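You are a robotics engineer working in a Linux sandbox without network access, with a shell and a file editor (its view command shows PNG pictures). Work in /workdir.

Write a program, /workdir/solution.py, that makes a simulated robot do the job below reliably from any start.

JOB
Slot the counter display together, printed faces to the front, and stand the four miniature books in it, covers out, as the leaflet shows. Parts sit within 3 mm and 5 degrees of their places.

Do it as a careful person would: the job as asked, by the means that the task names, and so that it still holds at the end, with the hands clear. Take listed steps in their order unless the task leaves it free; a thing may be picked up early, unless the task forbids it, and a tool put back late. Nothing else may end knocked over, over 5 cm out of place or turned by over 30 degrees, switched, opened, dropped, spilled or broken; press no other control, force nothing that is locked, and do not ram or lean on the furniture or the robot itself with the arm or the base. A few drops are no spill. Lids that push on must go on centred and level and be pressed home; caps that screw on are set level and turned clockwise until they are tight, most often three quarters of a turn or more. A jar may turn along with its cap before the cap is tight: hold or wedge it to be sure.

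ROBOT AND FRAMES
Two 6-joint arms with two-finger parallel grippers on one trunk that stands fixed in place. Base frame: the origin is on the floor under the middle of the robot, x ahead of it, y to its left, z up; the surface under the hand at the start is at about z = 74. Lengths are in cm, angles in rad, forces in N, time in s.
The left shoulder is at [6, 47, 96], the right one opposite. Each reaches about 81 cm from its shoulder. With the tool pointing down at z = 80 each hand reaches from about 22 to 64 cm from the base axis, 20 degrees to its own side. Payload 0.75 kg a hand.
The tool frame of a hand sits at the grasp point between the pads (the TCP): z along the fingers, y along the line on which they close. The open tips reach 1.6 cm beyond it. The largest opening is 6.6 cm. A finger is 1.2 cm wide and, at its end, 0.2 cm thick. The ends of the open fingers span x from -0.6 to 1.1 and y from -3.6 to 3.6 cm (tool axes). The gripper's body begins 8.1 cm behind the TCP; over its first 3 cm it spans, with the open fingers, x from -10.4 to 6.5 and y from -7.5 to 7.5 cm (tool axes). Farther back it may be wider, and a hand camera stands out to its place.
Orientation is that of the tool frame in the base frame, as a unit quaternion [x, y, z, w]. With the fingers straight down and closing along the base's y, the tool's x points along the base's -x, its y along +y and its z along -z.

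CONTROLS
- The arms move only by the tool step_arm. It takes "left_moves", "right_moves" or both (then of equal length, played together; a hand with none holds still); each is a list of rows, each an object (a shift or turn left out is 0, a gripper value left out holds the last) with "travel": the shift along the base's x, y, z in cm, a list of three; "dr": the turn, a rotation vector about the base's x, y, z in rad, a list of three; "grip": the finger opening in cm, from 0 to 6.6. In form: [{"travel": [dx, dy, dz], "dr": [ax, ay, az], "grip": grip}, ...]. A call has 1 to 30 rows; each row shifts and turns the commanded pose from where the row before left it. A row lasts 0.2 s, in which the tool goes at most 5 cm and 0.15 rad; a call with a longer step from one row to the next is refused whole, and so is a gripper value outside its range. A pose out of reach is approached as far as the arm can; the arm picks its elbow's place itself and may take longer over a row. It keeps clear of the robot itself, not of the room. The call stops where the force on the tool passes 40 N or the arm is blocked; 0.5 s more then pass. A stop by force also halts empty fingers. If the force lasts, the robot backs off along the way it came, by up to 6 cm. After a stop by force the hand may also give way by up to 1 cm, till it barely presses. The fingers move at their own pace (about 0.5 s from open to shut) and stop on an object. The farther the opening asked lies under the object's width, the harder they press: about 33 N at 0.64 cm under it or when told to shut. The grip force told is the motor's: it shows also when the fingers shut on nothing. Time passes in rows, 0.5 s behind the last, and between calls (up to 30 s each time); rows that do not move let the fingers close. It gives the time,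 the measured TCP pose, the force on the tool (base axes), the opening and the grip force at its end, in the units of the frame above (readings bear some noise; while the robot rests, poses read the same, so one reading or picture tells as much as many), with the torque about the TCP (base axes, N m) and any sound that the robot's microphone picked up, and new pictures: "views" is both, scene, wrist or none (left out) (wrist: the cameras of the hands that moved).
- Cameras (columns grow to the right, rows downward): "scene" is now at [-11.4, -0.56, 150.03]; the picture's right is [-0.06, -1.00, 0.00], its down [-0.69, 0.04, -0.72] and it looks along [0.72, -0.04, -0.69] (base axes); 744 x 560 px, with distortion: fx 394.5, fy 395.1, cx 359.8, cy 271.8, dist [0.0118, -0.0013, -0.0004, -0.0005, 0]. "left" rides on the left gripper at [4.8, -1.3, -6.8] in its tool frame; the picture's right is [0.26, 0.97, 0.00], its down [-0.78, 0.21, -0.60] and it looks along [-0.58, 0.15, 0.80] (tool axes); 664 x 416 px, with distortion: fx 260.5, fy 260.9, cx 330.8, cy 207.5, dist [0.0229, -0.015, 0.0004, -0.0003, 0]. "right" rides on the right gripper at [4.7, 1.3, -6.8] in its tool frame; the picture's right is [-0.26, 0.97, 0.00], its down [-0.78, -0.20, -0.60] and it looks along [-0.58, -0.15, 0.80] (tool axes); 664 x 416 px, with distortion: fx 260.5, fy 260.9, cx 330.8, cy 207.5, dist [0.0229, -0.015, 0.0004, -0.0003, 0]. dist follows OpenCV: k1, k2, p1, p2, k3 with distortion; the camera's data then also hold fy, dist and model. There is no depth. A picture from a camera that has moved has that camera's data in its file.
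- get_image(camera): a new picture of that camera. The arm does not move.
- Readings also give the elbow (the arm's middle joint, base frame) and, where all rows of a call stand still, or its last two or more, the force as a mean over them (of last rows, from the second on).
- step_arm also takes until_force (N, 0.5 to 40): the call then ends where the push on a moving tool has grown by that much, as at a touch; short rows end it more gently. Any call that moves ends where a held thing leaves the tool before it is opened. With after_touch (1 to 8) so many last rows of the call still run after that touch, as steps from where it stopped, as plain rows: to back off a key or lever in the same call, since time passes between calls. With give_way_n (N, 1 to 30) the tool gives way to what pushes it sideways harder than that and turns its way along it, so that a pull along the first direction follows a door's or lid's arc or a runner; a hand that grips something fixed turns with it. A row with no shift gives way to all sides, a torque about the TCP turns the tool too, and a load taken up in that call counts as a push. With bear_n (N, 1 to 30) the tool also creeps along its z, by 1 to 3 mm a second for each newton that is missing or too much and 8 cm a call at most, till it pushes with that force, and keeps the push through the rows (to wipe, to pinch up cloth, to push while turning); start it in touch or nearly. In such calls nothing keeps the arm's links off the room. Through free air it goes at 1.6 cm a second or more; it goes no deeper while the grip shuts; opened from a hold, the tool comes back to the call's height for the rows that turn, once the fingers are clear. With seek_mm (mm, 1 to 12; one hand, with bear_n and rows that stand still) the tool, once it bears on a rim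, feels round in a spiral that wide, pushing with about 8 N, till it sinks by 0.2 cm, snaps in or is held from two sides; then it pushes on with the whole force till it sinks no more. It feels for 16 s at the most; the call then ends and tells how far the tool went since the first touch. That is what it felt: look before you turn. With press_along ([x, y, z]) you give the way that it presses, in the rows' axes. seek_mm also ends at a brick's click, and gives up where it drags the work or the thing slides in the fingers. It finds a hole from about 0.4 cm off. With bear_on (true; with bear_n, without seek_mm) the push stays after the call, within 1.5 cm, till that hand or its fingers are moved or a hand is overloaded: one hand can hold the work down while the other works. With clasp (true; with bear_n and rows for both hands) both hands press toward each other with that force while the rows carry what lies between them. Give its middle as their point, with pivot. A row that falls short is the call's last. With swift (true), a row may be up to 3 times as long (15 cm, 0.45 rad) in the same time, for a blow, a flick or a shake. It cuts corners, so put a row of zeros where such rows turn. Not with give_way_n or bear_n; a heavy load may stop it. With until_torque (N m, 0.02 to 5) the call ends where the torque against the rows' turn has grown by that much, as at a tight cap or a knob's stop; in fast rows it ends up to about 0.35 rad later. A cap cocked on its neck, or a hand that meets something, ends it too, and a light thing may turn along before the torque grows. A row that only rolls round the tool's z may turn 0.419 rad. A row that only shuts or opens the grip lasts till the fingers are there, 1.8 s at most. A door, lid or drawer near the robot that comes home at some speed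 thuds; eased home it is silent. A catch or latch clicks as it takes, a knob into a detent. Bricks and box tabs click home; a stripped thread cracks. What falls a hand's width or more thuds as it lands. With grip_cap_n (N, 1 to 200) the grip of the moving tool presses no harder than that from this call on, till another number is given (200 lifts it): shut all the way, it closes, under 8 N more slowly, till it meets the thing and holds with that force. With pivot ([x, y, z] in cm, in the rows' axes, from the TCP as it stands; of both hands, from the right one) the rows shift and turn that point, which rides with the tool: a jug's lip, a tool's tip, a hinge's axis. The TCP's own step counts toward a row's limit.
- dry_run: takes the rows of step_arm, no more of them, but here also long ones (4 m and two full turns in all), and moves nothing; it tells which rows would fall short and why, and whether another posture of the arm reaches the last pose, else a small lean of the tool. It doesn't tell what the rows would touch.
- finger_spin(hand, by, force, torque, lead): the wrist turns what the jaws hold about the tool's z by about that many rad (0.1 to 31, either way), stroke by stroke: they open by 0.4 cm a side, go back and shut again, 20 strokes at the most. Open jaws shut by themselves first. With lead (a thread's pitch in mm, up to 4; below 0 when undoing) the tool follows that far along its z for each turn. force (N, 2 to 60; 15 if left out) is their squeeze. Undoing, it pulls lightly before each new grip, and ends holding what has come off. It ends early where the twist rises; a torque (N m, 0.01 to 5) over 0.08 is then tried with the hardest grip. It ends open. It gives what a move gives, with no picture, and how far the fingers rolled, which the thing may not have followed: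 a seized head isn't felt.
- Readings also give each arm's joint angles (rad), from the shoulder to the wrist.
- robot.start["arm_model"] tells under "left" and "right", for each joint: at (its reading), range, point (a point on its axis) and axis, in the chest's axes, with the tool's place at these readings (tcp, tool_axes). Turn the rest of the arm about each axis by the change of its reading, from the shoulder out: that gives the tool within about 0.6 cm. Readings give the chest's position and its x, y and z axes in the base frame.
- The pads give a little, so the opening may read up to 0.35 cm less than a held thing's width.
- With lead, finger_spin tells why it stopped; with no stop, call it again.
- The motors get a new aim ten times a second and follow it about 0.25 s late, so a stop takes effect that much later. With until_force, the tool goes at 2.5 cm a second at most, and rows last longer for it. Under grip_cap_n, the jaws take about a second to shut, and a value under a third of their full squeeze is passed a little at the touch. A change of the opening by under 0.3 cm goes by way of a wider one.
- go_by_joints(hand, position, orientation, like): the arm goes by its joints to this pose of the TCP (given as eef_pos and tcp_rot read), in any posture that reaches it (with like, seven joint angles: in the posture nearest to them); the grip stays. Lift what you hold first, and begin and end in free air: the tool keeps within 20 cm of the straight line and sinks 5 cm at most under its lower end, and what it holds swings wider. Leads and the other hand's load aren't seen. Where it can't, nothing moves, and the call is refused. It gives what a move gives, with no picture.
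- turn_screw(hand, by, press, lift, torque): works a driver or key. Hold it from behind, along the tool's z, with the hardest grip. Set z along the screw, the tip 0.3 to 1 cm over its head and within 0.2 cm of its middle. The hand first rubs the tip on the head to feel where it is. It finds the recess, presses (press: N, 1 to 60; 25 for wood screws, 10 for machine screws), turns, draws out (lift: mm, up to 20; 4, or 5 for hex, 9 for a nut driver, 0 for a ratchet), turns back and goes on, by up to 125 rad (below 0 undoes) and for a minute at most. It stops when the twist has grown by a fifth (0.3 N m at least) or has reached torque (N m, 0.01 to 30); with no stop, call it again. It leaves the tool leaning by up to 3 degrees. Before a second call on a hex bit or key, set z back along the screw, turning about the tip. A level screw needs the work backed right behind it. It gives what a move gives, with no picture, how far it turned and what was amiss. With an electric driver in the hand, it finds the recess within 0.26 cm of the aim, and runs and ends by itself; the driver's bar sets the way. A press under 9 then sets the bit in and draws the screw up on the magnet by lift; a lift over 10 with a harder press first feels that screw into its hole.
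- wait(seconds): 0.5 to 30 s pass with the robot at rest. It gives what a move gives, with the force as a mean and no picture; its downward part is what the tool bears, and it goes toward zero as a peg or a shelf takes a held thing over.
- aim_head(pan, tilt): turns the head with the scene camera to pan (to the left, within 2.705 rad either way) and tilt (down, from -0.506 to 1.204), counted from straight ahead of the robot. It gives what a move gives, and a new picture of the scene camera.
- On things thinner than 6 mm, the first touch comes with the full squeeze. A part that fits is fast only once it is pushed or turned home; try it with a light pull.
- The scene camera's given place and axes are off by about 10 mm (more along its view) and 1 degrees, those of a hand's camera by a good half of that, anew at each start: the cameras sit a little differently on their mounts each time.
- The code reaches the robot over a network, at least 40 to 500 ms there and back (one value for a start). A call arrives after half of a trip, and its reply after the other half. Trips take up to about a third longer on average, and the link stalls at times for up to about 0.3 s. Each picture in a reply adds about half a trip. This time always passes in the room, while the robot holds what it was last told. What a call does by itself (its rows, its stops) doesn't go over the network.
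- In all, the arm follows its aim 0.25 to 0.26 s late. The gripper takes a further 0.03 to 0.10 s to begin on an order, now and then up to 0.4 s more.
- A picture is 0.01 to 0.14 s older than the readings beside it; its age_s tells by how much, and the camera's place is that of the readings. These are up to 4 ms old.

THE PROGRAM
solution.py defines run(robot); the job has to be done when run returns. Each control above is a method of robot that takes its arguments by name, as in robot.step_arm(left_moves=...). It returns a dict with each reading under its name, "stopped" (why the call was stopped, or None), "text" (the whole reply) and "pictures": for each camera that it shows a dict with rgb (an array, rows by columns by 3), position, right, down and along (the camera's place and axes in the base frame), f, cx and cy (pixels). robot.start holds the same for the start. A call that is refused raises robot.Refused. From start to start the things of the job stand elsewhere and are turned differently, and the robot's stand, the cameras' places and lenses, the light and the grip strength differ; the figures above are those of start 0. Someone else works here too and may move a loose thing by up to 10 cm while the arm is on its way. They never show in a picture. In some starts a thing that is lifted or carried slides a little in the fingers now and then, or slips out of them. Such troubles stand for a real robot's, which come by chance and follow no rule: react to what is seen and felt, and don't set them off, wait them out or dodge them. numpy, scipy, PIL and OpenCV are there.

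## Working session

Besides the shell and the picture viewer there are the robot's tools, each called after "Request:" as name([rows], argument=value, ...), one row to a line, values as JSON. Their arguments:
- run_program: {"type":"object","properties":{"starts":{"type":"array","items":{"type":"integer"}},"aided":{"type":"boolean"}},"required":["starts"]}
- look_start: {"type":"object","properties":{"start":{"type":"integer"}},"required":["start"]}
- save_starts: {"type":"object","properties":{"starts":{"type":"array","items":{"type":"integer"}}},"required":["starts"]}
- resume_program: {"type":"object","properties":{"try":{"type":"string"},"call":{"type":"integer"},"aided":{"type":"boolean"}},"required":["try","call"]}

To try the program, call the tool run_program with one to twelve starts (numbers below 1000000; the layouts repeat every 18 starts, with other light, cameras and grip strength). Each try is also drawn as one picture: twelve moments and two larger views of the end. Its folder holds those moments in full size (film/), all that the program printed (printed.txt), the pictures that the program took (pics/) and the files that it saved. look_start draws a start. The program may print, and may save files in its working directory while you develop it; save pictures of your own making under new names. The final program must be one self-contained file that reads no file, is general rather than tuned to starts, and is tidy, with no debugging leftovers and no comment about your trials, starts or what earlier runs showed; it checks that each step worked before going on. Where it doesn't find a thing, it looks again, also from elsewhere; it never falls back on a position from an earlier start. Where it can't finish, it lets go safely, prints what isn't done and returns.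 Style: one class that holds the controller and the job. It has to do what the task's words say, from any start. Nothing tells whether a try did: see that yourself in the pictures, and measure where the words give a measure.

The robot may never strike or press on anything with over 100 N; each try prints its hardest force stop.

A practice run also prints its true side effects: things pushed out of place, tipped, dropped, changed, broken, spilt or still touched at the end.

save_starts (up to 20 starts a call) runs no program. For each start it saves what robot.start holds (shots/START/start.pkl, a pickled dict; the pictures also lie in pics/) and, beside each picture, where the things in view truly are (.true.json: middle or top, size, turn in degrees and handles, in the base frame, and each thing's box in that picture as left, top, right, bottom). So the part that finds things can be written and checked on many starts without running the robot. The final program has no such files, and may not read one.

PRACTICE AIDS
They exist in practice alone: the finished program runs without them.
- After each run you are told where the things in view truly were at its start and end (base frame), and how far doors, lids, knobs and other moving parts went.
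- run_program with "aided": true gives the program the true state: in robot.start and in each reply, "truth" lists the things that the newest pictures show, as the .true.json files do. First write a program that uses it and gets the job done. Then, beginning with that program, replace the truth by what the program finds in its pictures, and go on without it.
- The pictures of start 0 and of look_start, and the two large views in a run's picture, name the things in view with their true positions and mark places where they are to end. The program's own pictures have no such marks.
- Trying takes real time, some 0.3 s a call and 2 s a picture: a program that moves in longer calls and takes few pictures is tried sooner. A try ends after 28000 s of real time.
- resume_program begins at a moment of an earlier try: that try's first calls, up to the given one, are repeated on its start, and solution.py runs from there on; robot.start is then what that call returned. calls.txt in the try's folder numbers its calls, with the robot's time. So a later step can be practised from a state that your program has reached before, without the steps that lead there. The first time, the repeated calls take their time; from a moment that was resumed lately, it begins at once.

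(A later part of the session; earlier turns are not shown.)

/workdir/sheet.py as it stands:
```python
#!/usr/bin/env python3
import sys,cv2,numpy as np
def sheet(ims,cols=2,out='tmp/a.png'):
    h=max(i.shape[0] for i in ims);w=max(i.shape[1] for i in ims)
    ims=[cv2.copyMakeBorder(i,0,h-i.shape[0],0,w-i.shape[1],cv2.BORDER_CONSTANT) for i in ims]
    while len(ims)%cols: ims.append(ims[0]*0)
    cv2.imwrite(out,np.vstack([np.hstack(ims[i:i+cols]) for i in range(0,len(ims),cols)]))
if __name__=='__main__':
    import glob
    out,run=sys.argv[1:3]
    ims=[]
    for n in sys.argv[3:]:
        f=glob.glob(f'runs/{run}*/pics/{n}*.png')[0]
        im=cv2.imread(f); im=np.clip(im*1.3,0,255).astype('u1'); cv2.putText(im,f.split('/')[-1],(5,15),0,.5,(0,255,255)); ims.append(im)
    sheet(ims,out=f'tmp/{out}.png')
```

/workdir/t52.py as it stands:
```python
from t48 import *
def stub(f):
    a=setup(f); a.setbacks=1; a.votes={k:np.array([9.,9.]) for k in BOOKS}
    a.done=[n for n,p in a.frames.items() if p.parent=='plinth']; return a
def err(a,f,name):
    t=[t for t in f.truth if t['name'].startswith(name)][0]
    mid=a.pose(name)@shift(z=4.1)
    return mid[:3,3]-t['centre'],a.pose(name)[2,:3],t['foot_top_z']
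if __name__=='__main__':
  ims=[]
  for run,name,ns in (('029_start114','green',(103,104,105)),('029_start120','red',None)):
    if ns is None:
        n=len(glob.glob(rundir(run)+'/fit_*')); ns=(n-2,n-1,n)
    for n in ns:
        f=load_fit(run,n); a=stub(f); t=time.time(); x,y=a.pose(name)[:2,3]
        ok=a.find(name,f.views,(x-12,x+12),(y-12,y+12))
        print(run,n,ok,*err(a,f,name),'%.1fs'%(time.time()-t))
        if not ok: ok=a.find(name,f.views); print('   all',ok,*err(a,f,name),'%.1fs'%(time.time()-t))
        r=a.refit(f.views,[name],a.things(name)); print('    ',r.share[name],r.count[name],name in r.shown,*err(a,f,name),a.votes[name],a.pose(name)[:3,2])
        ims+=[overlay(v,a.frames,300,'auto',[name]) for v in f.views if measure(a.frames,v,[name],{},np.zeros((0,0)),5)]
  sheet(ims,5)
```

```bash
cd /workdir && cat src/j_fit.py src/k_books.py src/l_job.py src/z_run.py; cat d6.py d5.py
```

```text
    # ------------------------------------------------------------ fitting the parts in

    def seat(self, name):
        return self.pose("plinth") @ SEATS[name]

    def worker(self, name):
        return self.hands["left" if name in SIDES + BOOKS else "right"]

    def stand_by(self, hand, name, grasp):
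        """Takes the other hand to where it sees a part go into its seat."""
        seat, entry = self.seat(name), GATES[name][0]
        tools = [shift(z=rise) @ seat @ grasp @ shift(z=-back) for rise, back in ((0, 0), (entry + 2, 0), (0, APPROACH))]
        wide = min(self.shapes[name].high[0], 7.5)
        points = carry(seat, corners(np.linspace(-wide, wide, 5), [0], np.linspace(entry * 0.4, entry + 3, 3)))
        azimuth = yaw_of(self.pose("plinth")) - (90 if hand.name == "right" else 0) + (0, -25, 25)[self.setbacks % 3]
        self.watch(self.other(hand), points, azimuth, busy=self.angles_for(hand, np.array(tools))[0])

    def foot(self, hand):
        """The two ends of the held part's foot, in the tool's axes."""
        wide = min(self.shapes[hand.held].high[0], 7.5)
        return carry(inverse(self.pose(hand.name)) @ self.pose(hand.held), [(-wide, 0, 0), (wide, 0, 0)])

    def offsets(self, name):
        """How far the two ends of a part's foot are from their places, in the seat's axes."""
        wide = min(self.shapes[name].high[0], 7.5)
        ends = np.array([(-wide, 0, 0), (wide, 0, 0)])
        return carry(inverse(self.seat(name)) @ self.pose(name), ends) - ends

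    def berth(self, name, height):
        """The pose at this height over its seat in which a part is in line with those that stand there.

        The middle panel keeps a little to the front till it has passed the step's edge."""
        seat = self.seat(name)
        if name == "header":
            back = inverse(seat) @ self.pose("back")
            return seat @ shift(-back[0, 3]) @ back @ shift(z=15 + height)
        if name not in CROSSES + ("step",):
            return seat @ shift(z=height)
        crossing = (SEATS[name][1, 3], 0, min(height, GATES[name][0]) + 1.4)
        left, right = (carry(inverse(seat) @ self.pose(side), crossing) for side in SIDES)
        middle = (left + right)[:2] / 2 - [0, 0.12 * (name == "middle" and height > 5)]
        return seat @ shift(*middle, height) @ turn(z=np.arctan2(*(right - left)[1::-1]) / DEG)

    def over(self, hand, height):
        return self.tool_for(hand, self.berth(hand.held, height))

    def height(self, name):
        """How high over its seat the higher end of a part's foot is."""
        return self.offsets(name)[:, 2].max()

    def astray(self, hand):
        """How far the held part's foot is out of line, along and across."""
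        level = self.offsets(hand.held)[:, 2].mean()
        return self.miss(hand, self.over(hand, level), self.foot(hand), self.seat(hand.held))[:2]

    def line_up(self, hand, start, height):
        """Brings the held part into line at this height, as both hands' cameras see it."""
        name = hand.held
        slack = np.array(SLACKS[name])
        for _ in range(3):
            self.settle(hand, self.over(hand, start), self.over(hand, height), [*slack, 0.3], self.foot(hand), self.seat(name))
            self.expect(name, *HANDS)
            if np.all(self.astray(hand) < slack + 0.1) and np.ptp(self.offsets(name)[:, 2]) < 0.3:
                return

    def push(self, hand, start, end, aside=(0, 0)):
        """Lowers the held part in one stroke, and works it down where it catches on an edge."""
        name, middle = hand.held, self.foot(hand).mean(0)
        aim = shift(*self.seat(name)[:2, :2] @ aside)
        self.stroke(hand, aim @ self.over(hand, start), aim @ self.over(hand, end), middle, free=False)
        for radius in (0.25, 0.35):
            if self.height(name) > end + 0.25 and np.all(self.astray(hand) < 0.42):
                self.wiggle(hand, middle, radius, 0.2)
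        self.expect(name, *HANDS)

    def thread(self, hand):
        """Takes the held part through each of the narrow places over its seat."""
        name, ceiling = hand.held, np.inf
        for gate in GATES[name]:
            for attempt in range(7):
                start = min(gate + 0.45 + RUN_UP, max(ceiling, gate + 1.2))
                if self.height(name) < gate - 0.3:
                    break
                if attempt == 6:
                    raise RuntimeError(f"the {name} does not go in")
                if attempt or gate == GATES[name][0]:
                    self.line_up(hand, start, gate + 0.45)
                else:
                    start = self.height(name)
                self.push(hand, start, gate - 0.6)
            ceiling = gate - 0.4

    def sidle(self, hand):
        """Takes the step in between the sides, which may lean.

        It goes in askew, so that one back corner comes first and eases its side outward."""
        middle = (inverse(self.seat("step")) @ self.berth("step", 10))[0, 3]
        way = (-1 if middle > 0 else 1) * (-1) ** self.setbacks

        def tool(aside, height, yaw):
            return self.tool_for(hand, self.seat("step") @ shift(middle + way * aside, 0, height) @ turn(z=way * yaw) @ shift(y=-2))

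        self.settle(hand, tool(-0.5, 14.6, 6), tool(-0.5, 13, 6), 0.22, self.foot(hand), self.seat("step"))
        self.expect("step", *HANDS)
        for stops in ([(-0.5, 10.9, 6)], [(0.4, 10.9, 6), (0.4, 8.7, 6)], [(-middle * way, 7.8, 0)]):
            for stop in stops:
                self.slide(hand, tool(*stop), 0.35, free=False)
            self.expect("step", *HANDS)
            if self.height("step") > stops[-1][1] + 0.85:
                raise RuntimeError("the step does not go in")

    def entering(self, name):
        """Whether a part is over its seat and between the others."""
        offsets = self.offsets(name)
        return np.abs(offsets[:, :2]).max() < 3.5 and offsets[:, 2].min() < GATES[name][0] + 1

    def porch(self, name):
        """Where a part waits before it goes in, in its seat's axes."""
        return shift(0, -2 * (name not in CARDS), GATES[name][0] + 2)

    def grasp_for(self, name):
        entries = [self.porch(name) @ turn(z=yaw) for yaw in ((-7, 7) if name == "step" else (0,))]
        return self.choose(self.worker(name), name, self.seat(name) @ shift(z=DROPS.get(name, 0)), entries)

    def cramped(self, hand):
        """Whether the held part has slid so far in the fingers that the hand has no room at its seat."""
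        tool = self.over(hand, DROPS.get(hand.held, 0))
        return np.min(self.hand_room(hand, tool[None], OPENINGS[hand.held][1], self.boxes(self.things()))) < -0.15

    def fetch(self, name):
        """Takes a part and holds it over its seat."""
        hand = self.worker(name)
        if hand.held and name not in CARDS and self.cramped(hand):
            self.set_aside(hand)
        if not hand.held:
            grasp = self.grasp_for(name)
            self.stand_by(hand, name, grasp.carrying)
            self.take(hand, name, grasp)
        if not self.entering(name):
            self.travel(hand, self.tool_for(hand, self.seat(name) @ self.porch(name)))
        self.stand_by(hand, name, inverse(self.pose(name)) @ self.pose(hand.name))
        self.expect(name, *HANDS)
        if name not in CARDS and self.cramped(hand):
            raise RuntimeError(f"the {name} has slid in the fingers")
        return hand

    def centre(self, hand, start, weights):
        """Sets the held part down from this height, and again while it lands beside its place, along or across."""
        name, aside = hand.held, np.zeros(2)
        for attempt in range(5):
            self.push(hand, start, -0.1, aside)
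            off = self.offsets(name).mean(0)[:2] * np.sign(weights)
            if np.linalg.norm(off * weights) < 0.11 + 0.015 * attempt:
                return
            aside -= 0.6 * off

    def lower(self, hand):
        """Takes the held part from its last narrow place down to its seat.  A cross panel may slide the last of the way by itself."""
        name = hand.held
        if name == "header":
            self.centre(hand, 1.4, (1, 0))
        elif name in CARDS:
            self.push(hand, self.height(name), DROPS.get(name, -0.1))
        else:
            if self.height(name) > 3:
                self.slide(hand, self.over(hand, 2), 0.6, free=False)
            self.line_up(hand, 2, 0.5)
            self.centre(hand, 2, (0.6, 1.2) if name == "step" else (1, 1))
        if self.height(name) > (min(GATES[name][-1] - 0.6, 3) if name in CROSSES else 0.4):
            raise RuntimeError(f"the {name} does not go home")

    def fault(self, name):
        """How far (cm) a part that has been let go is from its place; 5 degrees count as 0.3."""
        if self.frames[name].parent != "plinth":
            return np.inf
        offsets = self.offsets(name)
        if name in CARDS:
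            return max(0.8 * self.height(name), abs(offsets[:, 0].mean()) * (name == "header"))
        if name == "step":
            return np.abs(offsets * [0.8, 1.2, 0.8]).max()
        return max(np.linalg.norm(offsets.mean(0)), 0.06 * abs(wrap(yaw_of(self.pose(name)) - yaw_of(self.seat(name)))))

    def seated(self, name):
        """Whether a part is in its place.  After each try, less is asked of it."""
        return self.fault(name) < min((0.195 if name in SIDES + CROSSES else 0.13) + 0.035 * self.tries[name], 0.3)

    def fit_in(self, name):
        """Puts a part in its place, and looks whether it stays there."""
        if self.tries[name] >= 5:
            raise RuntimeError(f"the {name} does not stay in its place")
        hand = self.fetch(name)
        if name != "step":
            self.thread(hand)
        elif self.height(name) > 7:
            self.sidle(hand)
        self.lower(hand)
        self.let_go(hand, OPENINGS[name][1], "plinth")
        self.tries[name] += 1
        if name not in CARDS:
            self.come_to_rest(name, SEATS[name])
        elif self.height(name) > 0.6:
            self.likeliest(self.look(*HANDS), [name, "plinth", *self.done], [], [SEATS[name], self.frames[name].pose], 1.0)
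        self.expect(name, *HANDS)
        self.setbacks = 0

    def tick_off(self, name):
        """Counts a part as done.  One that stands in slots can do no more than lean."""
        self.done.append(name)
        if name in SIDES + CROSSES:
            self.frames[name].pose = SEATS[name] @ turn(x=rotvec(inverse(SEATS[name]) @ self.frames[name].pose)[0] / DEG)

    # ------------------------------------------------------------ the books

    def watch_side(self, name, pose):
        """Looks at that narrow side of a book which faces along the x axis of this pose."""
        hand = self.worker(name)
        self.watch(hand, carry(pose, corners([2.9], [0], [2, 4, 6, 8])), yaw_of(pose), 38 + 25 * abs(pose[2, 0]))
        if not self.inspect(name, hand.name, "scene"):
            raise RuntimeError(f"the {name} is not where it was")

    def check_facing(self, name):
        """Looks at a book's narrow sides till it is plain which of them is the spine, and at which end that has its title."""
        for side in (1, -1):
            if self.votes[name][0] < 0.5:
                self.watch_side(name, self.pose(name) @ turn(z=0 if self.pose(name)[1, 0] * side > 0 else 180))
        if self.votes[name][1] < 0.5 and self.pose(name)[2, 0] < 0.7:
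            self.watch_side(name, self.pose(name) @ turn(z=180))

    def strains(self, name, places, grips):
        """A table of what it costs to hold a book by each of the grips at each of the places."""
        hand, boxes = self.worker(name), self.boxes(self.things(name))
        table = np.full((len(grips), len(places)), 100.0)
        for row, grip in zip(table, grips):
            down = -(places @ grip)[:, 2, 2]
            able = (down > 0.4) & (self.angles_for(hand, places @ grip)[1] > 0.3)
            if able.any():
                row[able] = 3 * (1 - down[able]) + self.strain(hand, places[able], grip, self.span(name, grip)[1], boxes)
        return table

    def plan_turn(self, name):
        """The first of up to three moves that stand a book where it can be taken from the side of its cover."""
        shape, pose = self.shapes[name], self.pose(name)
        grips, usual = all_round(shape), [grip for _, grip, _ in grasps(name, shape)]
        taking = self.strains(name, pose[None], grips) + [[self.staleness(name, grip)] for grip in grips]
        goals = self.free_places(name, stances(shape, range(-10, 350, 30), RESTS[:1] if pose[2, 2] > 0.9 else RESTS))
        if taking.min() >= 100 or not len(goals):
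            return Record(cost=np.inf)
        goals = goals[np.unique((np.linspace(0, 1, 900) ** 2 * (len(goals) - 1)).astype(int))]
        holding = self.strains(name, goals, grips) + 0.05 * np.linalg.norm(goals[:, :2, 3] - pose[:2, 3], axis=1)
        onward = (self.strains(name, goals, usual) + self.strains(name, self.seat(name)[None], usual)).min(0) + 100 * (goals[:, 2, 2] < 0.9)
        for _ in range(2):
            onward = np.minimum(onward, 6 + (holding + (holding + onward).min(1, keepdims=True)).min(0))
        costs = taking + holding + onward
        grip, goal = np.unravel_index(costs.argmin(), costs.shape)
        return Record(cost=costs.min(), name=name, taking=grips[grip], carrying=grips[grip], goal=goals[goal])

    def turn_book(self, names):
        """Moves that one of these books which is soonest made ready to be taken."""
        plans = [plan for plan in map(self.plan_turn, names) if plan.cost < 100]
        if not plans:
            raise RuntimeError("none of the books can be reached")
        plan = min(plans, key=lambda plan: plan.cost)
        hand = self.worker(plan.name)
        self.take(hand, plan.name, plan)
        self.put(hand, plan.goal)
        self.expect(plan.name, hand.name, "scene")

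    def next_book(self, names):
        """The book that is easiest to put in, the left ones first.  Where none can be as it stands or lies, one is turned."""
        for _ in range(7):
            for name in names:
                self.check_facing(name)
            costs = [self.grasp_for(name).cost + 0.3 * SEATS[name][0, 3] + 1.1 - 3 * bool(self.frames[name].parent)
                     + 100 * (self.pose(name)[2, 2] < 0.9) for name in names]
            if min(costs) < 90:
                return names[np.argmin(costs)]
            self.turn_book([name for name in names if self.frames[name].parent is None])
        raise RuntimeError("none of the books can be reached")

    def review(self):
        """Looks at the books once more from above their covers, and takes those off the list that have moved."""
        hand, plinth = self.hands["left"], self.pose("plinth")
        tops = np.vstack([carry(self.seat(name), corners([-2.8, 2.8], [-1.1], [8.3])) for name in BOOKS])
        self.watch(hand, tops, yaw_of(plinth) - 90 + (0, -20, 20)[self.setbacks % 3], 50, 17)
        unseen = {name for name in BOOKS if not self.inspect(name, *HANDS)}
        self.gone = self.gone - set(BOOKS) | unseen
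        if self.gone:
            raise RuntimeError(f"the {min(self.gone)} is not to be seen in its place")
        self.done = [name for name in self.done if name not in BOOKS or self.fault(name) < 0.25 or self.seated(name)]

    # ------------------------------------------------------------ the job

    def assemble(self):
        """Goes on with the leaflet's steps from where they stand."""
        for hand in self.hands.values():
            if hand.errand is not None:
                self.put(hand, hand.errand)
        if not self.done and not self.hands["left"].held:
            self.set_plinth()
        while True:
            waiting = [name for name in ORDER if name not in self.done]
            if not waiting:
                self.review()
                if len(self.done) == len(ORDER):
                    return
            elif seated := [name for name in waiting if self.seated(name)]:
                self.tick_off(seated[0])
            else:
                self.fit_in(self.hands["left"].held or self.next_book(waiting) if waiting[0] in BOOKS else waiting[0])

    def back_out(self):
        """Takes the hands, with what they still hold, out of the work."""
        self.note(self.robot.wait(seconds=1))
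        for hand in self.hands.values():
            if hand.held and not self.holding(hand):
                self.let_go(hand, OPENINGS[hand.held][1], "plinth" if hand.held in CARDS and self.entering(hand.held) else None)
            elif hand.held and self.entering(hand.held):
                rise = GATES[hand.held][0] + 2 - self.offsets(hand.held)[:, 2].min()
                self.slide(hand, shift(z=rise) @ self.pose(hand.name), 0.6, free=False)
            elif self.room_along(hand, hand.angles, self.boxes(self.things()))[0] < 0.6:
                self.slide(hand, shift(z=3) @ self.pose(hand.name) @ shift(z=0 if hand.held else -2), 0.6, free=False)

    def withdraw(self):
        """Sets down whatever is still held, and takes the hands clear."""
        with suppress(RuntimeError, self.robot.Refused):
            self.back_out()
        for hand in self.hands.values():
            with suppress(RuntimeError, self.robot.Refused):
                if hand.held:
                    self.set_aside(hand)
                self.park(hand)

    def work(self):
        """Does the whole job, goes on after troubles, and says how it ended."""
        surveyed = False
        for _ in range(25):
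            try:
                if not surveyed:
                    self.survey()
                    surveyed, self.setbacks = True, 0
                else:
                    self.back_out()
                    self.take_stock()
                self.assemble()
                break
            except (RuntimeError, self.robot.Refused) as trouble:
                print("Trouble:", trouble)
                self.setbacks += 1
                if self.setbacks > 6:
                    break
        self.withdraw()
        missing = [name for name in ORDER if name not in self.done or name in self.gone]
        print("Not in place: " + ", ".join(missing) if missing else "The display is assembled and the books are in it.")


def run(robot):
    Assembler(robot).work()
class Drop(Dev):
    count=0; current=None; ready=False; armed=False
    def play(s,hand,path,gap=None,free=True):
        if s.armed and hand.held:
            s.armed=False; cut=int(s.rng.uniform(0.15,0.8)*len(path))
            super().play(hand,path[:cut+1]); s.say('DROP',hand.held,s.pose(hand.held)[:3,3])
            super().play(hand,path[cut+1:cut+5],6.6); s.set_gap(hand,0.0)
            raise RuntimeError('test drop')
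        super().play(hand,path,gap,free)
    def take_stock(s):
        if s.setbacks>3 and s.current in s.left:
            s.say('GIVE UP',s.current,s.truth_of(s.current)); s.left.remove(s.current); s.frames[s.current].pose=shift(200,0,0); s.current=None; s.setbacks=1
        super().take_stock()
        if s.current: s.say('FOUND',s.current,s.pose(s.current)[2,:3],s.truth_of(s.current))
    def assemble(s):
        for hand in s.hands.values():
            if hand.errand is not None: s.put(hand,hand.errand)
        if not s.ready:
            s.set_plinth(); s.ready=True; s.rng=np.random.default_rng(int(abs(s.robot.start['left_eef_pos'][0]*100))); s.left=list(BOOKS)
        hand=s.hands['left']
        if s.current and not hand.held:
            s.next_book([s.current]); s.look('scene'); s.say('RIGHTED',s.current,s.error(s.current),s.votes[s.current],s.truth_of(s.current))
            s.setbacks=0; s.current=None
        if s.count>=8 or not s.left: return
        if not hand.held:
            s.current=s.next_book([s.left[(s.count+i)%len(s.left)] for i in range(1+(s.setbacks>0))])
            s.take(hand,s.current,s.grasp_for(s.current))
        s.count+=1; s.armed=True
        s.travel(hand,s.tool_for(hand,s.seat(s.current)@s.porch(s.current)))
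def run(robot):
    try: Drop(robot).work()
    except Exception as e: log(traceback.format_exc()); _print(repr(e))
def print(*a):
    log('!!',*a); _print(*a)
    if sys.exc_info()[0]: log('!! at',[f.name for f in traceback.extract_tb(sys.exc_info()[2]) if f.name!='g'][1:])
def run(robot):
    try: Dev(robot).work()
    except Exception as e: log(traceback.format_exc()); _print(repr(e))
```

```bash
cd /workdir && cat dev.py | head -120; cat lg2; for n in 1 2 6; do echo == $n; grep -nE "DROP|FOUND|RIGHTED|GIVE UP|!!" runs/030_start$n/log.txt | cut -c1-220; done
```

```text
import glob,pickle,json,time,sys
exec(''.join(open(f).read() for f in sorted(glob.glob('/workdir/src/[a-f]_*.py'))))
from sheet import sheet
np.set_printoptions(precision=2,suppress=True,linewidth=170)
SH=make_shapes()
NAMES={'display plinth':'plinth','front lip':'lip','middle panel':'middle','back panel':'back','card step':'step','header sign':'header','side panel holder':'side holder','cross panel holder':'cross holder'}
def truth_frames(things):
    fr={};sides=[]
    for t in things:
        n=t['name']
        if 'book' in n: k=n.split()[0]; yaw=t['yaw']+90
        elif n=='side panel': k='right side' if 'left side' in fr else 'left side'; yaw=t['yaw']+90
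        elif n in NAMES: k=NAMES[n]; yaw=t['yaw']
        else: continue
        fr[k]=frame(shift(*t['centre'])@turn(z=yaw)@shift(z=-t['size'][2]/2),None,SH[k])
    return fr
def overlay(view,frames,res=None,zoom=2,box=None,wanted=None):
    im=np.clip(view.rgb[...,::-1]*1.3,0,255).astype('u1')
    im[view.hidden>0]=im[view.hidden>0]*0.7+np.array([50,0,0])
    s=measure(frames,view,wanted or [n for n in frames if frames[n].shape],{},np.zeros((0,0)),4)
    x0,y0,x1,y1=box or (0,0,*view.size)
    im=cv2.resize(im[y0:y1,x0:x1],None,fx=zoom,fy=zoom,interpolation=cv2.INTER_CUBIC)
    if s:
        px=(project(view,s.edges.points)-[x0,y0]+.5)*zoom-.5
        f=(s.worth*(np.abs(s.places)<1.3)).max(1)
        for p,w in zip(px,f):
            cv2.circle(im,tuple(np.round(p*16).astype(int)),14,(0,255,0) if w>.3 else (0,255,255) if w>.1 else (0,0,255),-1,shift=4,lineType=cv2.LINE_AA)
    return im
def tool_pose(d,h):
    T=np.eye(4);T[:3,:3]=Rotation.from_quat(d[h+'_tcp_rot']).as_matrix();T[:3,3]=d[h+'_eef_pos'];return T
def hand_view(d,h,fr,mount=None):
    p=d['pictures'][h]
    v=develop(p);v.camera=h+' eye';v.aside=2.0;v.gap=d[h+'_finger_gap']
    T=tool_pose(d,h); M=inverse(T)@camera_pose(p) if mount is None else mount
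    fr[h]=frame(T); fr[h+' eye']=frame(M,h)
    v.hidden=hull_mask(v,[carry(inverse(M),q) for s in(1,-1) for q in finger_points(v.gap,s)])
    return v
def calibrate(d,h):
    fr={};v=hand_view(d,h,fr)
    r=fit(fr,[v],[h],{h+' eye':spread(.5,.5,.5,.45,.45,.45)},rough=(1,.4,.15))
    return fr[h+' eye'].pose,r
def robot_hulls(d,arms,skip=None):
    H=[]
    for h in HANDS:
        q=np.array(d[h+'_joint angles'])[MOTORS]; T=tool_pose(d,h)
        H+=[carry(T,p) for s in(1,-1) for p in finger_points(d[h+'_finger_gap'],s)]
        if h!=skip:
            H+=[box_corners((T,*b)) for b in HAND_BOXES]+[box_corners(b) for b in limb_boxes(arms[h],q)]
    return H
def scene_view(d,fr,arms):
    p=d['pictures']['scene'];v=develop(p);v.camera='scene';v.aside=1.5
    fr['scene']=frame(camera_pose(p))
    v.hidden=cv2.dilate(hull_mask(v,[carry(inverse(fr['scene'].pose),q) for q in robot_hulls(d,arms)]),np.ones((7,7)))
    return v
def get_arms(d): return {h:make_arm(d['arm_model'][h],d['chest position']) for h in HANDS}
#!/bin/bash
sed -n "/${2:-.}/,\$p" runs/$1*/log.txt | grep -vE '^  File|^    |^Traceback' | sed -e 's/  */ /g; s/\[ /[/g; s/ \]/]/g; s/\([ \[-]\)0\./\1./g; s/-\. /0 /g; s/ \. / 0 /g' | cut -c1-${W:-210}
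== 1
68:[82 190s] DROP red [50.08 14.59 83.91]
90:[93 207s] FOUND red [ 0.04 -1.    0.01] {'name': 'red miniature book', 'centre': [46.2, 19.3, 75.9], 'size': [2.2, 5.6, 8.2], 'yaw': -92.0, 'tilt': 90, 'foot_top_z': [74.8, 77.0]}
125:[141 336s] RIGHTED red [0.31 0.25 0.  ] 1.3 [3.07 2.84] {'name': 'red miniature book', 'centre': [52.8, 9.2, 78.1], 'size': [2.2, 5.6, 8.2], 'yaw': -161.0, 'tilt': 0, 'foot_top_z': [74.0, 82.2]}
135:[155 372s] DROP green [40.46 33.71 86.05]
156:[165 384s] FOUND green [-0.  0.  1.] {'name': 'green miniature book', 'centre': [40.4, 33.2, 78.9], 'size': [2.2, 5.6, 8.2], 'yaw': 174.0, 'tilt': 0, 'foot_top_z': [74.8, 83.0]}
160:[169 404s] RIGHTED green [-0.1   0.35 -0.  ] -1.4 [ 1.63 11.  ] {'name': 'green miniature book', 'centre': [40.4, 33.2, 78.9], 'size': [2.2, 5.6, 8.2], 'yaw': 174.0, 'tilt': 0, 'foot_top_z': [74.8, 83.0]}
169:[181 437s] DROP yellow [52.21 19.46 88.34]
193:[196 484s] FOUND yellow [ 0.06 -1.   -0.04] {'name': 'yellow miniature book', 'centre': [46.7, 23.8, 75.9], 'size': [2.2, 5.6, 8.2], 'yaw': -160.0, 'tilt': 90, 'foot_top_z': [74.8, 77.0]}
216:[209 526s] FOUND yellow [ 0.   -1.   -0.03] {'name': 'yellow miniature book', 'centre': [46.7, 23.8, 75.9], 'size': [2.2, 5.6, 8.2], 'yaw': -160.0, 'tilt': 90, 'foot_top_z': [74.8, 77.0]}
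233:[213 534s] FOUND yellow [ 0.   -1.   -0.03] {'name': 'yellow miniature book', 'centre': [46.7, 23.8, 75.9], 'size': [2.2, 5.6, 8.2], 'yaw': -160.0, 'tilt': 90, 'foot_top_z': [74.8, 77.0]}
234:[214 542s] GIVE UP yellow {'name': 'yellow miniature book', 'centre': [46.7, 23.8, 75.9], 'size': [2.2, 5.6, 8.2], 'yaw': -160.0, 'tilt': 90, 'foot_top_z': [74.8, 77.0]}
258:[227 570s] DROP red [51.37  3.6  83.02]
279:[237 584s] FOUND red [-0.01  1.    0.  ] {'name': 'red miniature book', 'centre': [50.2, 9.9, 75.1], 'size': [2.2, 5.6, 8.2], 'yaw': -151.0, 'tilt': 90, 'foot_top_z': [74.0, 76.2]}
301:[249 624s] FOUND red [ 0.01 -1.    0.01] {'name': 'red miniature book', 'centre': [50.2, 9.9, 75.1], 'size': [2.2, 5.6, 8.2], 'yaw': -151.0, 'tilt': 90, 'foot_top_z': [74.0, 76.2]}
304:[253 636s] GIVE UP red {'name': 'red miniature book', 'centre': [50.2, 9.9, 75.1], 'size': [2.2, 5.6, 8.2], 'yaw': -151.0, 'tilt': 90, 'foot_top_z': [74.0, 76.2]}
329:[267 667s] DROP blue [43.43 18.73 80.9 ]
350:[277 680s] FOUND blue [0.01 1.   0.01] {'name': 'blue miniature book', 'centre': [39.5, 14.3, 75.1], 'size': [2.2, 5.6, 8.2], 'yaw': -104.0, 'tilt': 90, 'foot_top_z': [74.0, 76.2]}
367:[301 753s] RIGHTED blue [0.3  0.15 0.01] -0.3 [2.56 2.16] {'name': 'blue miniature book', 'centre': [40.6, 14.1, 78.1], 'size': [2.2, 5.6, 8.2], 'yaw': 20.0, 'tilt': 0, 'foot_top_z': [74.0, 82.2]}
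374:[311 779s] DROP blue [46.14 17.84 79.03]
395:[321 793s] FOUND blue [0.04 0.99 0.11] {'name': 'blue miniature book', 'centre': [40.7, 15.2, 75.6], 'size': [2.2, 5.6, 8.2], 'yaw': -96.0, 'tilt': 94, 'foot_top_z': [74.0, 77.1]}
434:[353 897s] FOUND blue [-0.09  0.99 -0.07] {'name': 'blue miniature book', 'centre': [40.0, 16.8, 75.7], 'size': [2.2, 5.6, 8.2], 'yaw': 84.0, 'tilt': 94, 'foot_top_z': [74.0, 77.3]}
468:[378 976s] FOUND blue [-0.01  1.    0.05] {'name': 'blue miniature book', 'centre': [38.9, 20.0, 75.9], 'size': [2.2, 5.6, 8.2], 'yaw': -107.0, 'tilt': 90, 'foot_top_z': [74.8, 77.0]}
487:[402 1056s] GIVE UP blue {'name': 'blue miniature book', 'centre': [40.4, 17.3, 75.7], 'size': [2.2, 5.6, 8.2], 'yaw': 84.0, 'tilt': 97, 'foot_top_z': [74.0, 77.4]}
513:[417 1086s] DROP green [43.7  14.15 82.64]
537:[432 1135s] FOUND green [ 0.18  0.91 -0.37] {'name': 'green miniature book', 'centre': [46.1, 13.2, 77.0], 'size': [2.2, 5.6, 8.2], 'yaw': 119.0, 'tilt': 67, 'foot_top_z': [74.0, 80.0]}
561:[471 1319s] GIVE UP green {'name': 'green miniature book', 'centre': [41.3, 15.0, 80.7], 'size': [2.2, 5.6, 8.2], 'yaw': 79.0, 'tilt': 7, 'foot_top_z': [76.4, 84.9]}
== 2
63:[78 177s] DROP red [39.26 14.19 92.54]
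84:[89 196s] FOUND red [ 0.06 -0.99  0.12] {'name': 'red miniature book', 'centre': [36.4, 17.4, 75.7], 'size': [2.2, 5.6, 8.2], 'yaw': -91.0, 'tilt': 84, 'foot_top_z': [74.0, 77.3]}
113:[136 316s] RIGHTED red [ 0.1   0.05 -0.  ] 0.8 [2.12 1.88] {'name': 'red miniature book', 'centre': [39.0, 15.1, 78.1], 'size': [2.2, 5.6, 8.2], 'yaw': -131.0, 'tilt': 0, 'foot_top_z': [74.0, 82.2]}
120:[146 339s] DROP green [30.2  10.75 83.6 ]
141:[156 351s] FOUND green [ 0.   -1.    0.01] {'name': 'green miniature book', 'centre': [36.1, 9.7, 75.1], 'size': [2.2, 5.6, 8.2], 'yaw': 97.0, 'tilt': 90, 'foot_top_z': [74.0, 76.2]}
184:[195 445s] FOUND green [-0.02 -1.    0.  ] {'name': 'green miniature book', 'centre': [32.1, 9.0, 75.1], 'size': [2.2, 5.6, 8.2], 'yaw': 142.0, 'tilt': 90, 'foot_top_z': [74.0, 76.2]}
211:[210 475s] FOUND green [-0.03 -1.    0.  ] {'name': 'green miniature book', 'centre': [32.1, 9.0, 75.1], 'size': [2.2, 5.6, 8.2], 'yaw': 142.0, 'tilt': 90, 'foot_top_z': [74.0, 76.2]}
220:[222 500s] GIVE UP green {'name': 'green miniature book', 'centre': [32.1, 9.0, 75.1], 'size': [2.2, 5.6, 8.2], 'yaw': 142.0, 'tilt': 90, 'foot_top_z': [74.0, 76.2]}
245:[236 528s] DROP red [36.8   7.28 81.42]
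266:[246 540s] FOUND red [ 0.43 -0.9   0.01] {'name': 'red miniature book', 'centre': [42.7, 10.2, 76.1], 'size': [2.2, 5.6, 8.2], 'yaw': 95.0, 'tilt': 90, 'foot_top_z': [74.0, 78.2]}
310:[283 632s] FOUND red [ 0.18 -0.92  0.34] {'name': 'red miniature book', 'centre': [40.1, 7.7, 76.8], 'size': [2.2, 5.6, 8.2], 'yaw': 119.0, 'tilt': 70, 'foot_top_z': [74.0, 79.7]}
327:[307 700s] GIVE UP red {'name': 'red miniature book', 'centre': [42.0, 10.1, 76.1], 'size': [2.2, 5.6, 8.2], 'yaw': 54.0, 'tilt': 90, 'foot_top_z': [74.0, 78.3]}
351:[321 733s] DROP yellow [44.74 20.9  84.3 ]
373:[331 744s] FOUND yellow [-0.02 -1.   -0.07] {'name': 'yellow miniature book', 'centre': [41.8, 25.5, 75.9], 'size': [2.2, 5.6, 8.2], 'yaw': -116.0, 'tilt': 90, 'foot_top_z': [74.8, 77.0]}
394:[358 835s] RIGHTED yellow [ 0.16  0.02 -0.  ] 0.8 [5.47 2.97] {'name': 'yellow miniature book', 'centre': [43.2, 21.5, 78.9], 'size': [2.2, 5.6, 8.2], 'yaw': -98.0, 'tilt': 0, 'foot_top_z': [74.8, 83.0]}
402:[368 862s] DROP yellow [44.3  11.42 79.42]
423:[378 875s] FOUND yellow [-1.    0.04 -0.05] {'name': 'yellow miniature book', 'centre': [43.9, 17.1, 76.2], 'size': [2.2, 5.6, 8.2], 'yaw': 89.0, 'tilt': 90, 'foot_top_z': [74.0, 78.5]}
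443:[386 921s] FOUND yellow [-0.99  0.09 -0.07] {'name': 'yellow miniature book', 'centre': [43.9, 17.1, 76.2], 'size': [2.2, 5.6, 8.2], 'yaw': 89.0, 'tilt': 90, 'foot_top_z': [74.0, 78.5]}
463:[394 941s] FOUND yellow [-0.99  0.09 -0.08] {'name': 'yellow miniature book', 'centre': [43.9, 17.1, 76.2], 'size': [2.2, 5.6, 8.2], 'yaw': 89.0, 'tilt': 90, 'foot_top_z': [74.0, 78.5]}
467:[398 954s] GIVE UP yellow {'name': 'yellow miniature book', 'centre': [43.9, 17.1, 76.2], 'size': [2.2, 5.6, 8.2], 'yaw': 89.0, 'tilt': 90, 'foot_top_z': [74.0, 78.5]}
523:[456 1089s] DROP blue [32.73  6.31 79.62]
543:[466 1101s] FOUND blue [ 0.01 -1.    0.03] {'name': 'blue miniature book', 'centre': [37.1, 2.6, 77.1], 'size': [2.2, 5.6, 8.2], 'yaw': 140.0, 'tilt': 90, 'foot_top_z': [76.0, 78.2]}
578:[487 1169s] FOUND blue [ 0.02 -1.   -0.02] {'name': 'blue miniature book', 'centre': [33.8, 10.0, 77.3], 'size': [2.2, 5.6, 8.2], 'yaw': 124.0, 'tilt': 90, 'foot_top_z': [76.2, 78.4]}
607:[517 1230s] RIGHTED blue [ 0.24 -0.23 -2.19] 1.0 [2.72 1.75] {'name': 'blue miniature book', 'centre': [33.3, 7.7, 80.3], 'size': [2.2, 5.6, 8.2], 'yaw': 51.0, 'tilt': 0, 'foot_top_z': [76.2, 84.4]}
635:[535 1309s] FOUND blue [-0.  0.  1.] {'name': 'blue miniature book', 'centre': [33.3, 7.7, 80.3], 'size': [2.2, 5.6, 8.2], 'yaw': 51.0, 'tilt': 0, 'foot_top_z': [76.2, 84.4]}
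662:[554 1403s] FOUND blue [-0.  0.  1.] {'name': 'blue miniature book', 'centre': [33.3, 7.7, 80.3], 'size': [2.2, 5.6, 8.2], 'yaw': 51.0, 'tilt': 0, 'foot_top_z': [76.2, 84.4]}
689:[573 1502s] FOUND blue [-0.  0.  1.] {'name': 'blue miniature book', 'centre': [33.3, 7.7, 80.3], 'size': [2.2, 5.6, 8.2], 'yaw': 51.0, 'tilt': 0, 'foot_top_z': [76.2, 84.4]}
693:[577 1525s] GIVE UP blue {'name': 'blue miniature book', 'centre': [33.3, 7.7, 80.3], 'size': [2.2, 5.6, 8.2], 'yaw': 51.0, 'tilt': 0, 'foot_top_z': [76.2, 84.4]}
== 6
35:[37 92s] DROP red [40.79  7.82 81.04]
56:[47 105s] FOUND red [ 0.98 -0.01  0.2 ] {'name': 'red miniature book', 'centre': [42.2, 14.3, 77.6], 'size': [2.2, 5.6, 8.2], 'yaw': 167.0, 'tilt': 78, 'foot_top_z': [74.0, 81.2]}
90:[93 231s] RIGHTED red [ 0.23 -0.27 -0.01] -1.0 [12.7   0.96] {'name': 'red miniature book', 'centre': [41.9, 11.7, 78.1], 'size': [2.2, 5.6, 8.2], 'yaw': 111.0, 'tilt': 0, 'foot_top_z': [74.0, 82.2]}
98:[103 256s] DROP green [40.49 26.58 92.43]
120:[113 271s] FOUND green [ 0.02 -1.    0.02] {'name': 'green miniature book', 'centre': [37.1, 28.7, 75.9], 'size': [2.2, 5.6, 8.2], 'yaw': 108.0, 'tilt': 90, 'foot_top_z': [74.8, 77.0]}
141:[121 312s] FOUND green [ 0.02 -1.    0.03] {'name': 'green miniature book', 'centre': [37.1, 28.7, 75.9], 'size': [2.2, 5.6, 8.2], 'yaw': 108.0, 'tilt': 90, 'foot_top_z': [74.8, 77.0]}
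158:[125 317s] FOUND green [ 0.02 -1.    0.03] {'name': 'green miniature book', 'centre': [37.1, 28.7, 75.9], 'size': [2.2, 5.6, 8.2], 'yaw': 108.0, 'tilt': 90, 'foot_top_z': [74.8, 77.0]}
159:[126 321s] GIVE UP green {'name': 'green miniature book', 'centre': [37.1, 28.7, 75.9], 'size': [2.2, 5.6, 8.2], 'yaw': 108.0, 'tilt': 90, 'foot_top_z': [74.8, 77.0]}
183:[139 343s] DROP red [39.54  8.92 79.68]
204:[149 355s] FOUND red [ 0.02  1.   -0.02] {'name': 'red miniature book', 'centre': [43.8, 6.9, 75.1], 'size': [2.2, 5.6, 8.2], 'yaw': 76.0, 'tilt': 90, 'foot_top_z': [74.0, 76.2]}
223:[157 382s] FOUND red [ 0.   -1.    0.02] {'name': 'red miniature book', 'centre': [43.8, 6.9, 75.1], 'size': [2.2, 5.6, 8.2], 'yaw': 76.0, 'tilt': 90, 'foot_top_z': [74.0, 76.2]}
224:[158 386s] GIVE UP red {'name': 'red miniature book', 'centre': [43.8, 6.9, 75.1], 'size': [2.2, 5.6, 8.2], 'yaw': 76.0, 'tilt': 90, 'foot_top_z': [74.0, 76.2]}
248:[172 410s] DROP yellow [41.57 29.22 77.88]
260:[196 546s] GIVE UP yellow {'name': 'yellow miniature book', 'centre': [41.2, 29.5, 78.9], 'size': [2.2, 5.6, 8.2], 'yaw': 179.0, 'tilt': 0, 'foot_top_z': [74.8, 83.0]}
```

```bash
cd /workdir && cat mock.py; cat rp.py; cat t58.py; cat t57.py
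```

```text
"""kinematic dry run of the plan on the true layouts"""
exec(open('/workdir/rp.py').read().split("if __name__")[0])
def truth_frames(things):
    fr={}
    for t in things:
        n=t['name']
        if 'book' in n: k=n.split()[0]; yaw=t['yaw']+90
        elif n in NAMES and NAMES[n] in STANDS+('step',): k=NAMES[n]; yaw=t['yaw']
        else: continue
        fr[k]=frame(shift(*t['centre'])@turn(z=yaw)@shift(z=-t['size'][2]/2),None,SH[k])
    for c,(h,p) in RACKS.items(): fr[c]=frame(p,h,SH[c])
    return fr
import collections; T=collections.Counter()
class Mock(Assembler):
    def __init__(s,n):
        d=pickle.load(open(f'/workdir/shots/{n}/start.pkl','rb'))
        super().__init__(Record(start=d,Refused=ValueError,wait=lambda **k:None)); s.rows=0; s.pics=0; s.out=[]
        s.frames.update(truth_frames(json.load(open(f'/workdir/shots/{n}/pics/000_scene.true.json'))['things']))
        s.votes={k:np.array([9.,9.]) for k in s.votes}; s.front=22.5 if n in(7,9) else 32.5 if n in(1,4,8,10,11,14) else 27.5
        for h in s.hands.values():
            v=develop(d['pictures'][h.name],np.ones(3)); s.lenses[h.name]=Record(size=v.size,focal=v.focal,centre=v.centre,dist=v.dist)
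            s.play(h,s.angles_for(h,shift(32,38*h.side,101)@turn(z=-62*h.side)@turn(y=-33)@DOWN)[0])
    def note(s,r):
        if r: super().note(r)
    def play(s,h,path,gap=None,free=True):
        s.rows+=len(path)+3; h.angles=path[-1]; h.gap=h.gap if gap is None else gap; s.frames[h.name].pose=s.tool_at(h,h.angles)[0]
    def send(s,h,aims,gap=None): s.rows+=len(aims)+2
    def stroke(s,h,start,end,*a,**k):
        s.play(h,s.path_for(h,[start,*line(start,end,.28)]))
    def route(s,*a):
        t=time.time(); r=super().route(*a); T['route']+=time.time()-t; return r
    def turn_book(s,n): s.out.append('TURN'); super().turn_book(n)
    def put(s,h,g):
        s.out.append('put %s %.0f'%((g[:2,3]-s.pose(h.held)[:2,3]).round(),yaw_of(g))); super().put(h,g)
    def expect(s,name,*c):
        s.inspect(name); s.pics+=len(c)
        if s.frames[name].parent=='plinth': s.frames[name].pose=SEATS[name]
    def likeliest(s,*a): pass
    def look(s,*a): pass
    def set_gap(s,h,g): h.gap=g if g>0 else h.width if s.width>2.4 else s.width
    def inspect(s,name,*c,**k):
        s.width=2.3 if name=='plinth' else 4 if name=='step' else 5.6 if name in BOOKS else .25; return True
    def choose(s,hand,name,*a,**k):
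        t=time.time(); g=super().choose(hand,name,*a,**k); T['choose']+=time.time()-t; return g
    def take(s,hand,name,g):
        s.out.append('%s:%.1f t%.0f'%(name[:4],g.cost,np.arccos(-g.taking[2,2])/DEG)); super().take(hand,name,g)
    def drag(s,path):
        y=yaw_of(s.pose('plinth')); super().drag(path); s.out.append('drag %.0f r%.1f'%(wrap(yaw_of(s.pose('plinth'))-y),s.plinth_room(path).min())+' f%.1f'%s.footing(path).min())
if __name__=='__main__':
    import traceback
    for n in map(int,sys.argv[2:] or range(18)):
        m=Mock(n); t=time.time()
        try: exec(sys.argv[1])
        except RuntimeError as e: m.out.append('FAIL %s @%s'%(e,[f.name for f in traceback.extract_tb(e.__traceback__)][2:]))
        print(n,m.pose('plinth')[:2,3],'%.0fs %dp %.0fcpu'%(m.rows*.2,m.pics,time.time()-t),' | '.join(m.out))
"""offline tools: replay of recorded replies, and viewing of saved fits"""
import glob,os,sys,pickle,json,time
os.makedirs('/workdir/tmp/rp',exist_ok=True); sys.path.insert(0,'/workdir'); os.chdir('/workdir/tmp/rp')
exec(''.join(open(f).read() for f in sorted(glob.glob('/workdir/src/[a-y]_*.py')))+'\n'+open('/workdir/harness.py').read())
from sheet import sheet as _sheet
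SH=make_shapes()
def sheet(ims,cols=2): _sheet(ims,cols,'/workdir/tmp/a.png')
def rundir(run): return glob.glob('/workdir/runs/%s'%(run if 'start' in run else run+'_*'))[0]
def records(run):
    f=open(rundir(run)+'/rec.pkl','rb');out=[]
    while True:
        try: k,kw,r=pickle.load(f)
        except EOFError: return out
        out.append((k,kw,r))
def unpack(r):
    return dict(r,pictures={c:dict(p,rgb=cv2.imdecode(p['rgb'],1)) for c,p in r['pictures'].items()})
class Replay:
    Refused=type('Refused',(Exception,),{})
    def __init__(s,run): s.rec=records(run); s.start=unpack(s.rec[0][2]); s.i=0
    def __getattr__(s,k):
        def g(**kw):
            s.i+=1
            if k=='get_image' and kw['camera']=='scene' and s.i<14 and s.rec[s.i+1][1]==kw: s.i+=1
            if s.i>=len(s.rec) or s.rec[s.i][0]!=k: raise EOFError('replay ends at %d %s'%(s.i,k))
            return unpack(s.rec[s.i][2])
        return g
def full(fr): return {k:frame(p.pose.copy(),p.parent,SH[k] if p.shape else None) for k,p in fr.items()}
WH={}
def whites(run):
    if run not in WH:
        d=pickle.load(open(rundir(run)+'/fit_001.pkl','rb')); WH[run]={}
        for v in d['views']:
            c=placed(d['before'],v['camera'])
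            WH[run][v['camera']]=table_white(dict(rgb=cv2.imdecode(v['png'],1),f=v['focal'][0],cx=v['centre'][0],cy=v['centre'][1],position=c[:3,3],right=c[:3,0],down=c[:3,1],along=c[:3,2]))
    return WH[run]
def load_fit(run,n):
    d=pickle.load(open((rundir(run) if run else '.')+'/fit_%03d.pkl'%n,'rb'));V=[]
    for v in d['views']:
        w=develop(dict(rgb=cv2.imdecode(v['png'],1),f=1,cx=0,cy=0),whites(run)[v['camera']]); w.__dict__.update(v); w.hidden=cv2.imdecode(v['hid'],0); w.front=v.get('front',25); V.append(w)
    return Record(views=V,before=full(d['before']),after=full(d['after']),names=d['names'],truth=d['truth'],args=d['args'])
def overlay(view,frames,zoom=1.5,box=None,wanted=None,dots=True):
    im=np.clip(view.rgb[...,::-1]*1.3,0,255).astype('u1')
    im[view.hidden>0]=im[view.hidden>0]*0.7+np.array([50,0,0])
    s=measure(frames,view,wanted or [n for n in frames if frames[n].shape],{},np.zeros((0,0)),5)
    if box=='auto' and s:
        px=project(view,s.edges.points); box=(*np.maximum(px.min(0)-15,0).astype(int),*np.minimum(px.max(0)+15,view.size).astype(int))
    x0,y0,x1,y1=box if box not in(None,'auto') else (0,0,*view.size)
    if zoom>20: zoom=zoom/max(x1-x0,1.3*(y1-y0))
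    im=cv2.resize(im[y0:y1,x0:x1],None,fx=zoom,fy=zoom,interpolation=cv2.INTER_CUBIC)
    if s and dots:
        px=(project(view,s.edges.points)-[x0,y0]+.5)*zoom-.5
        f=(s.worth*(np.abs(s.places)<1.3)).max(1)
        for p,w in zip(px,f):
            cv2.circle(im,tuple(np.round(p*16).astype(int)),14,(0,255,0) if w>.3 else (0,255,255) if w>.1 else (0,0,255),-1,shift=4,lineType=cv2.LINE_AA)
    return im
if __name__=='__main__':
    run=sys.argv[1]; ims=[]
    for a in sys.argv[2:]:
        f=load_fit(run,int(a.strip('bnz')))
        ims+=[overlay(v,f.before if 'b' in a else f.after,750,'auto',f.names[:1] if 'z' in a else None,'n' not in a) for v in f.views]
    sheet(ims,min(2,len(ims)))
from t52 import *
import rp
def debug(run,n,name,area=()):
    f=load_fit(run,n); a=stub(f); t=[t for t in f.truth if t['name'].startswith(name)][0]
    S,F=rp.search,rp.fit
    def search2(*x):
        r=S(*x)
        for m,p in r: print('   cand %.2f'%m,(p@shift(z=4.1))[:3,3]-t['centre'],p[2,:3],p[:3,2])
        return r
    def fit2(fr,*x,**k):
        p=fr[name].pose; r=F(fr,*x,**k); q=fr[name].pose
        print('   fit',(p@shift(z=4.1))[:3,3]-t['centre'],'->',(q@shift(z=4.1))[:3,3]-t['centre'],q[2,:3],r.count[name],'%.2f'%r.share[name]); return r
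    rp.search,rp.fit=search2,fit2
    ok=a.find(name,f.views,*area); rp.search,rp.fit=S,F
    print(run,n,ok,*err(a,f,name)); return a,f
if __name__=='__main__':
    a,f=debug(sys.argv[1],int(sys.argv[2]),sys.argv[3])
    sheet([overlay(v,a.frames,1.2,None,[sys.argv[3]]) for v in f.views],2)
"""mock: a book lies somewhere near the holder after the display is built"""
from mock import *
class M(Mock):
    def put(s,h,g):
        Assembler.put(s,h,g); s.out.append('put %s y%.0f up%s'%(g[:2,3].round(),yaw_of(g),g[2,:3].round().astype(int)))
    def take(s,hand,name,g):
        s.out.append('%s:%.1f t%.0f w%.0f'%(name[:4],g.cost,np.arccos(-(s.pose(name)@g.taking)[2,2])/DEG,s.span(name,g.taking)[0])); Assembler.take(s,hand,name,g)
    def turn_book(s,n): Assembler.turn_book(s,n)
for seed in map(int,sys.argv[1:]):
    rng=np.random.default_rng(seed); m=M(seed%18); t=time.time()
    m.frames['plinth'].pose=m.work_place()
    name=BOOKS[rng.integers(4)]
    for n in ORDER:
        if n!=name: m.frames[n].parent='plinth'; m.frames[n].pose=SEATS[n]; m.done.append(n)
    tilt=[(90,0),(-90,0),(0,90),(0,-90),(180,0)][rng.choice(5,p=[.3,.3,.17,.17,.06])]
    while True:
        spot=np.array([[rng.uniform(32,55),rng.uniform(5,35),0]]); spot[:,2]=m.ground(spot)
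        P=shift(*spot[0])@stances(SH[name],[rng.uniform(0,360)],[tilt])[0]
        if clearance(shift(z=.05)@P,SH[name].rim,m.boxes(m.things(name)))[0]>0: break
    m.frames[name].pose=P
    try: m.assemble()
    except RuntimeError as e: m.out.append('FAIL %s @%s'%(e,[f.name for f in __import__('traceback').extract_tb(e.__traceback__)][2:]))
    print(seed,tilt,spot[0,:2].round(),'top',P[:2,2].round(1),'%.0fcpu'%(time.time()-t),' | '.join(m.out),flush=True)
```

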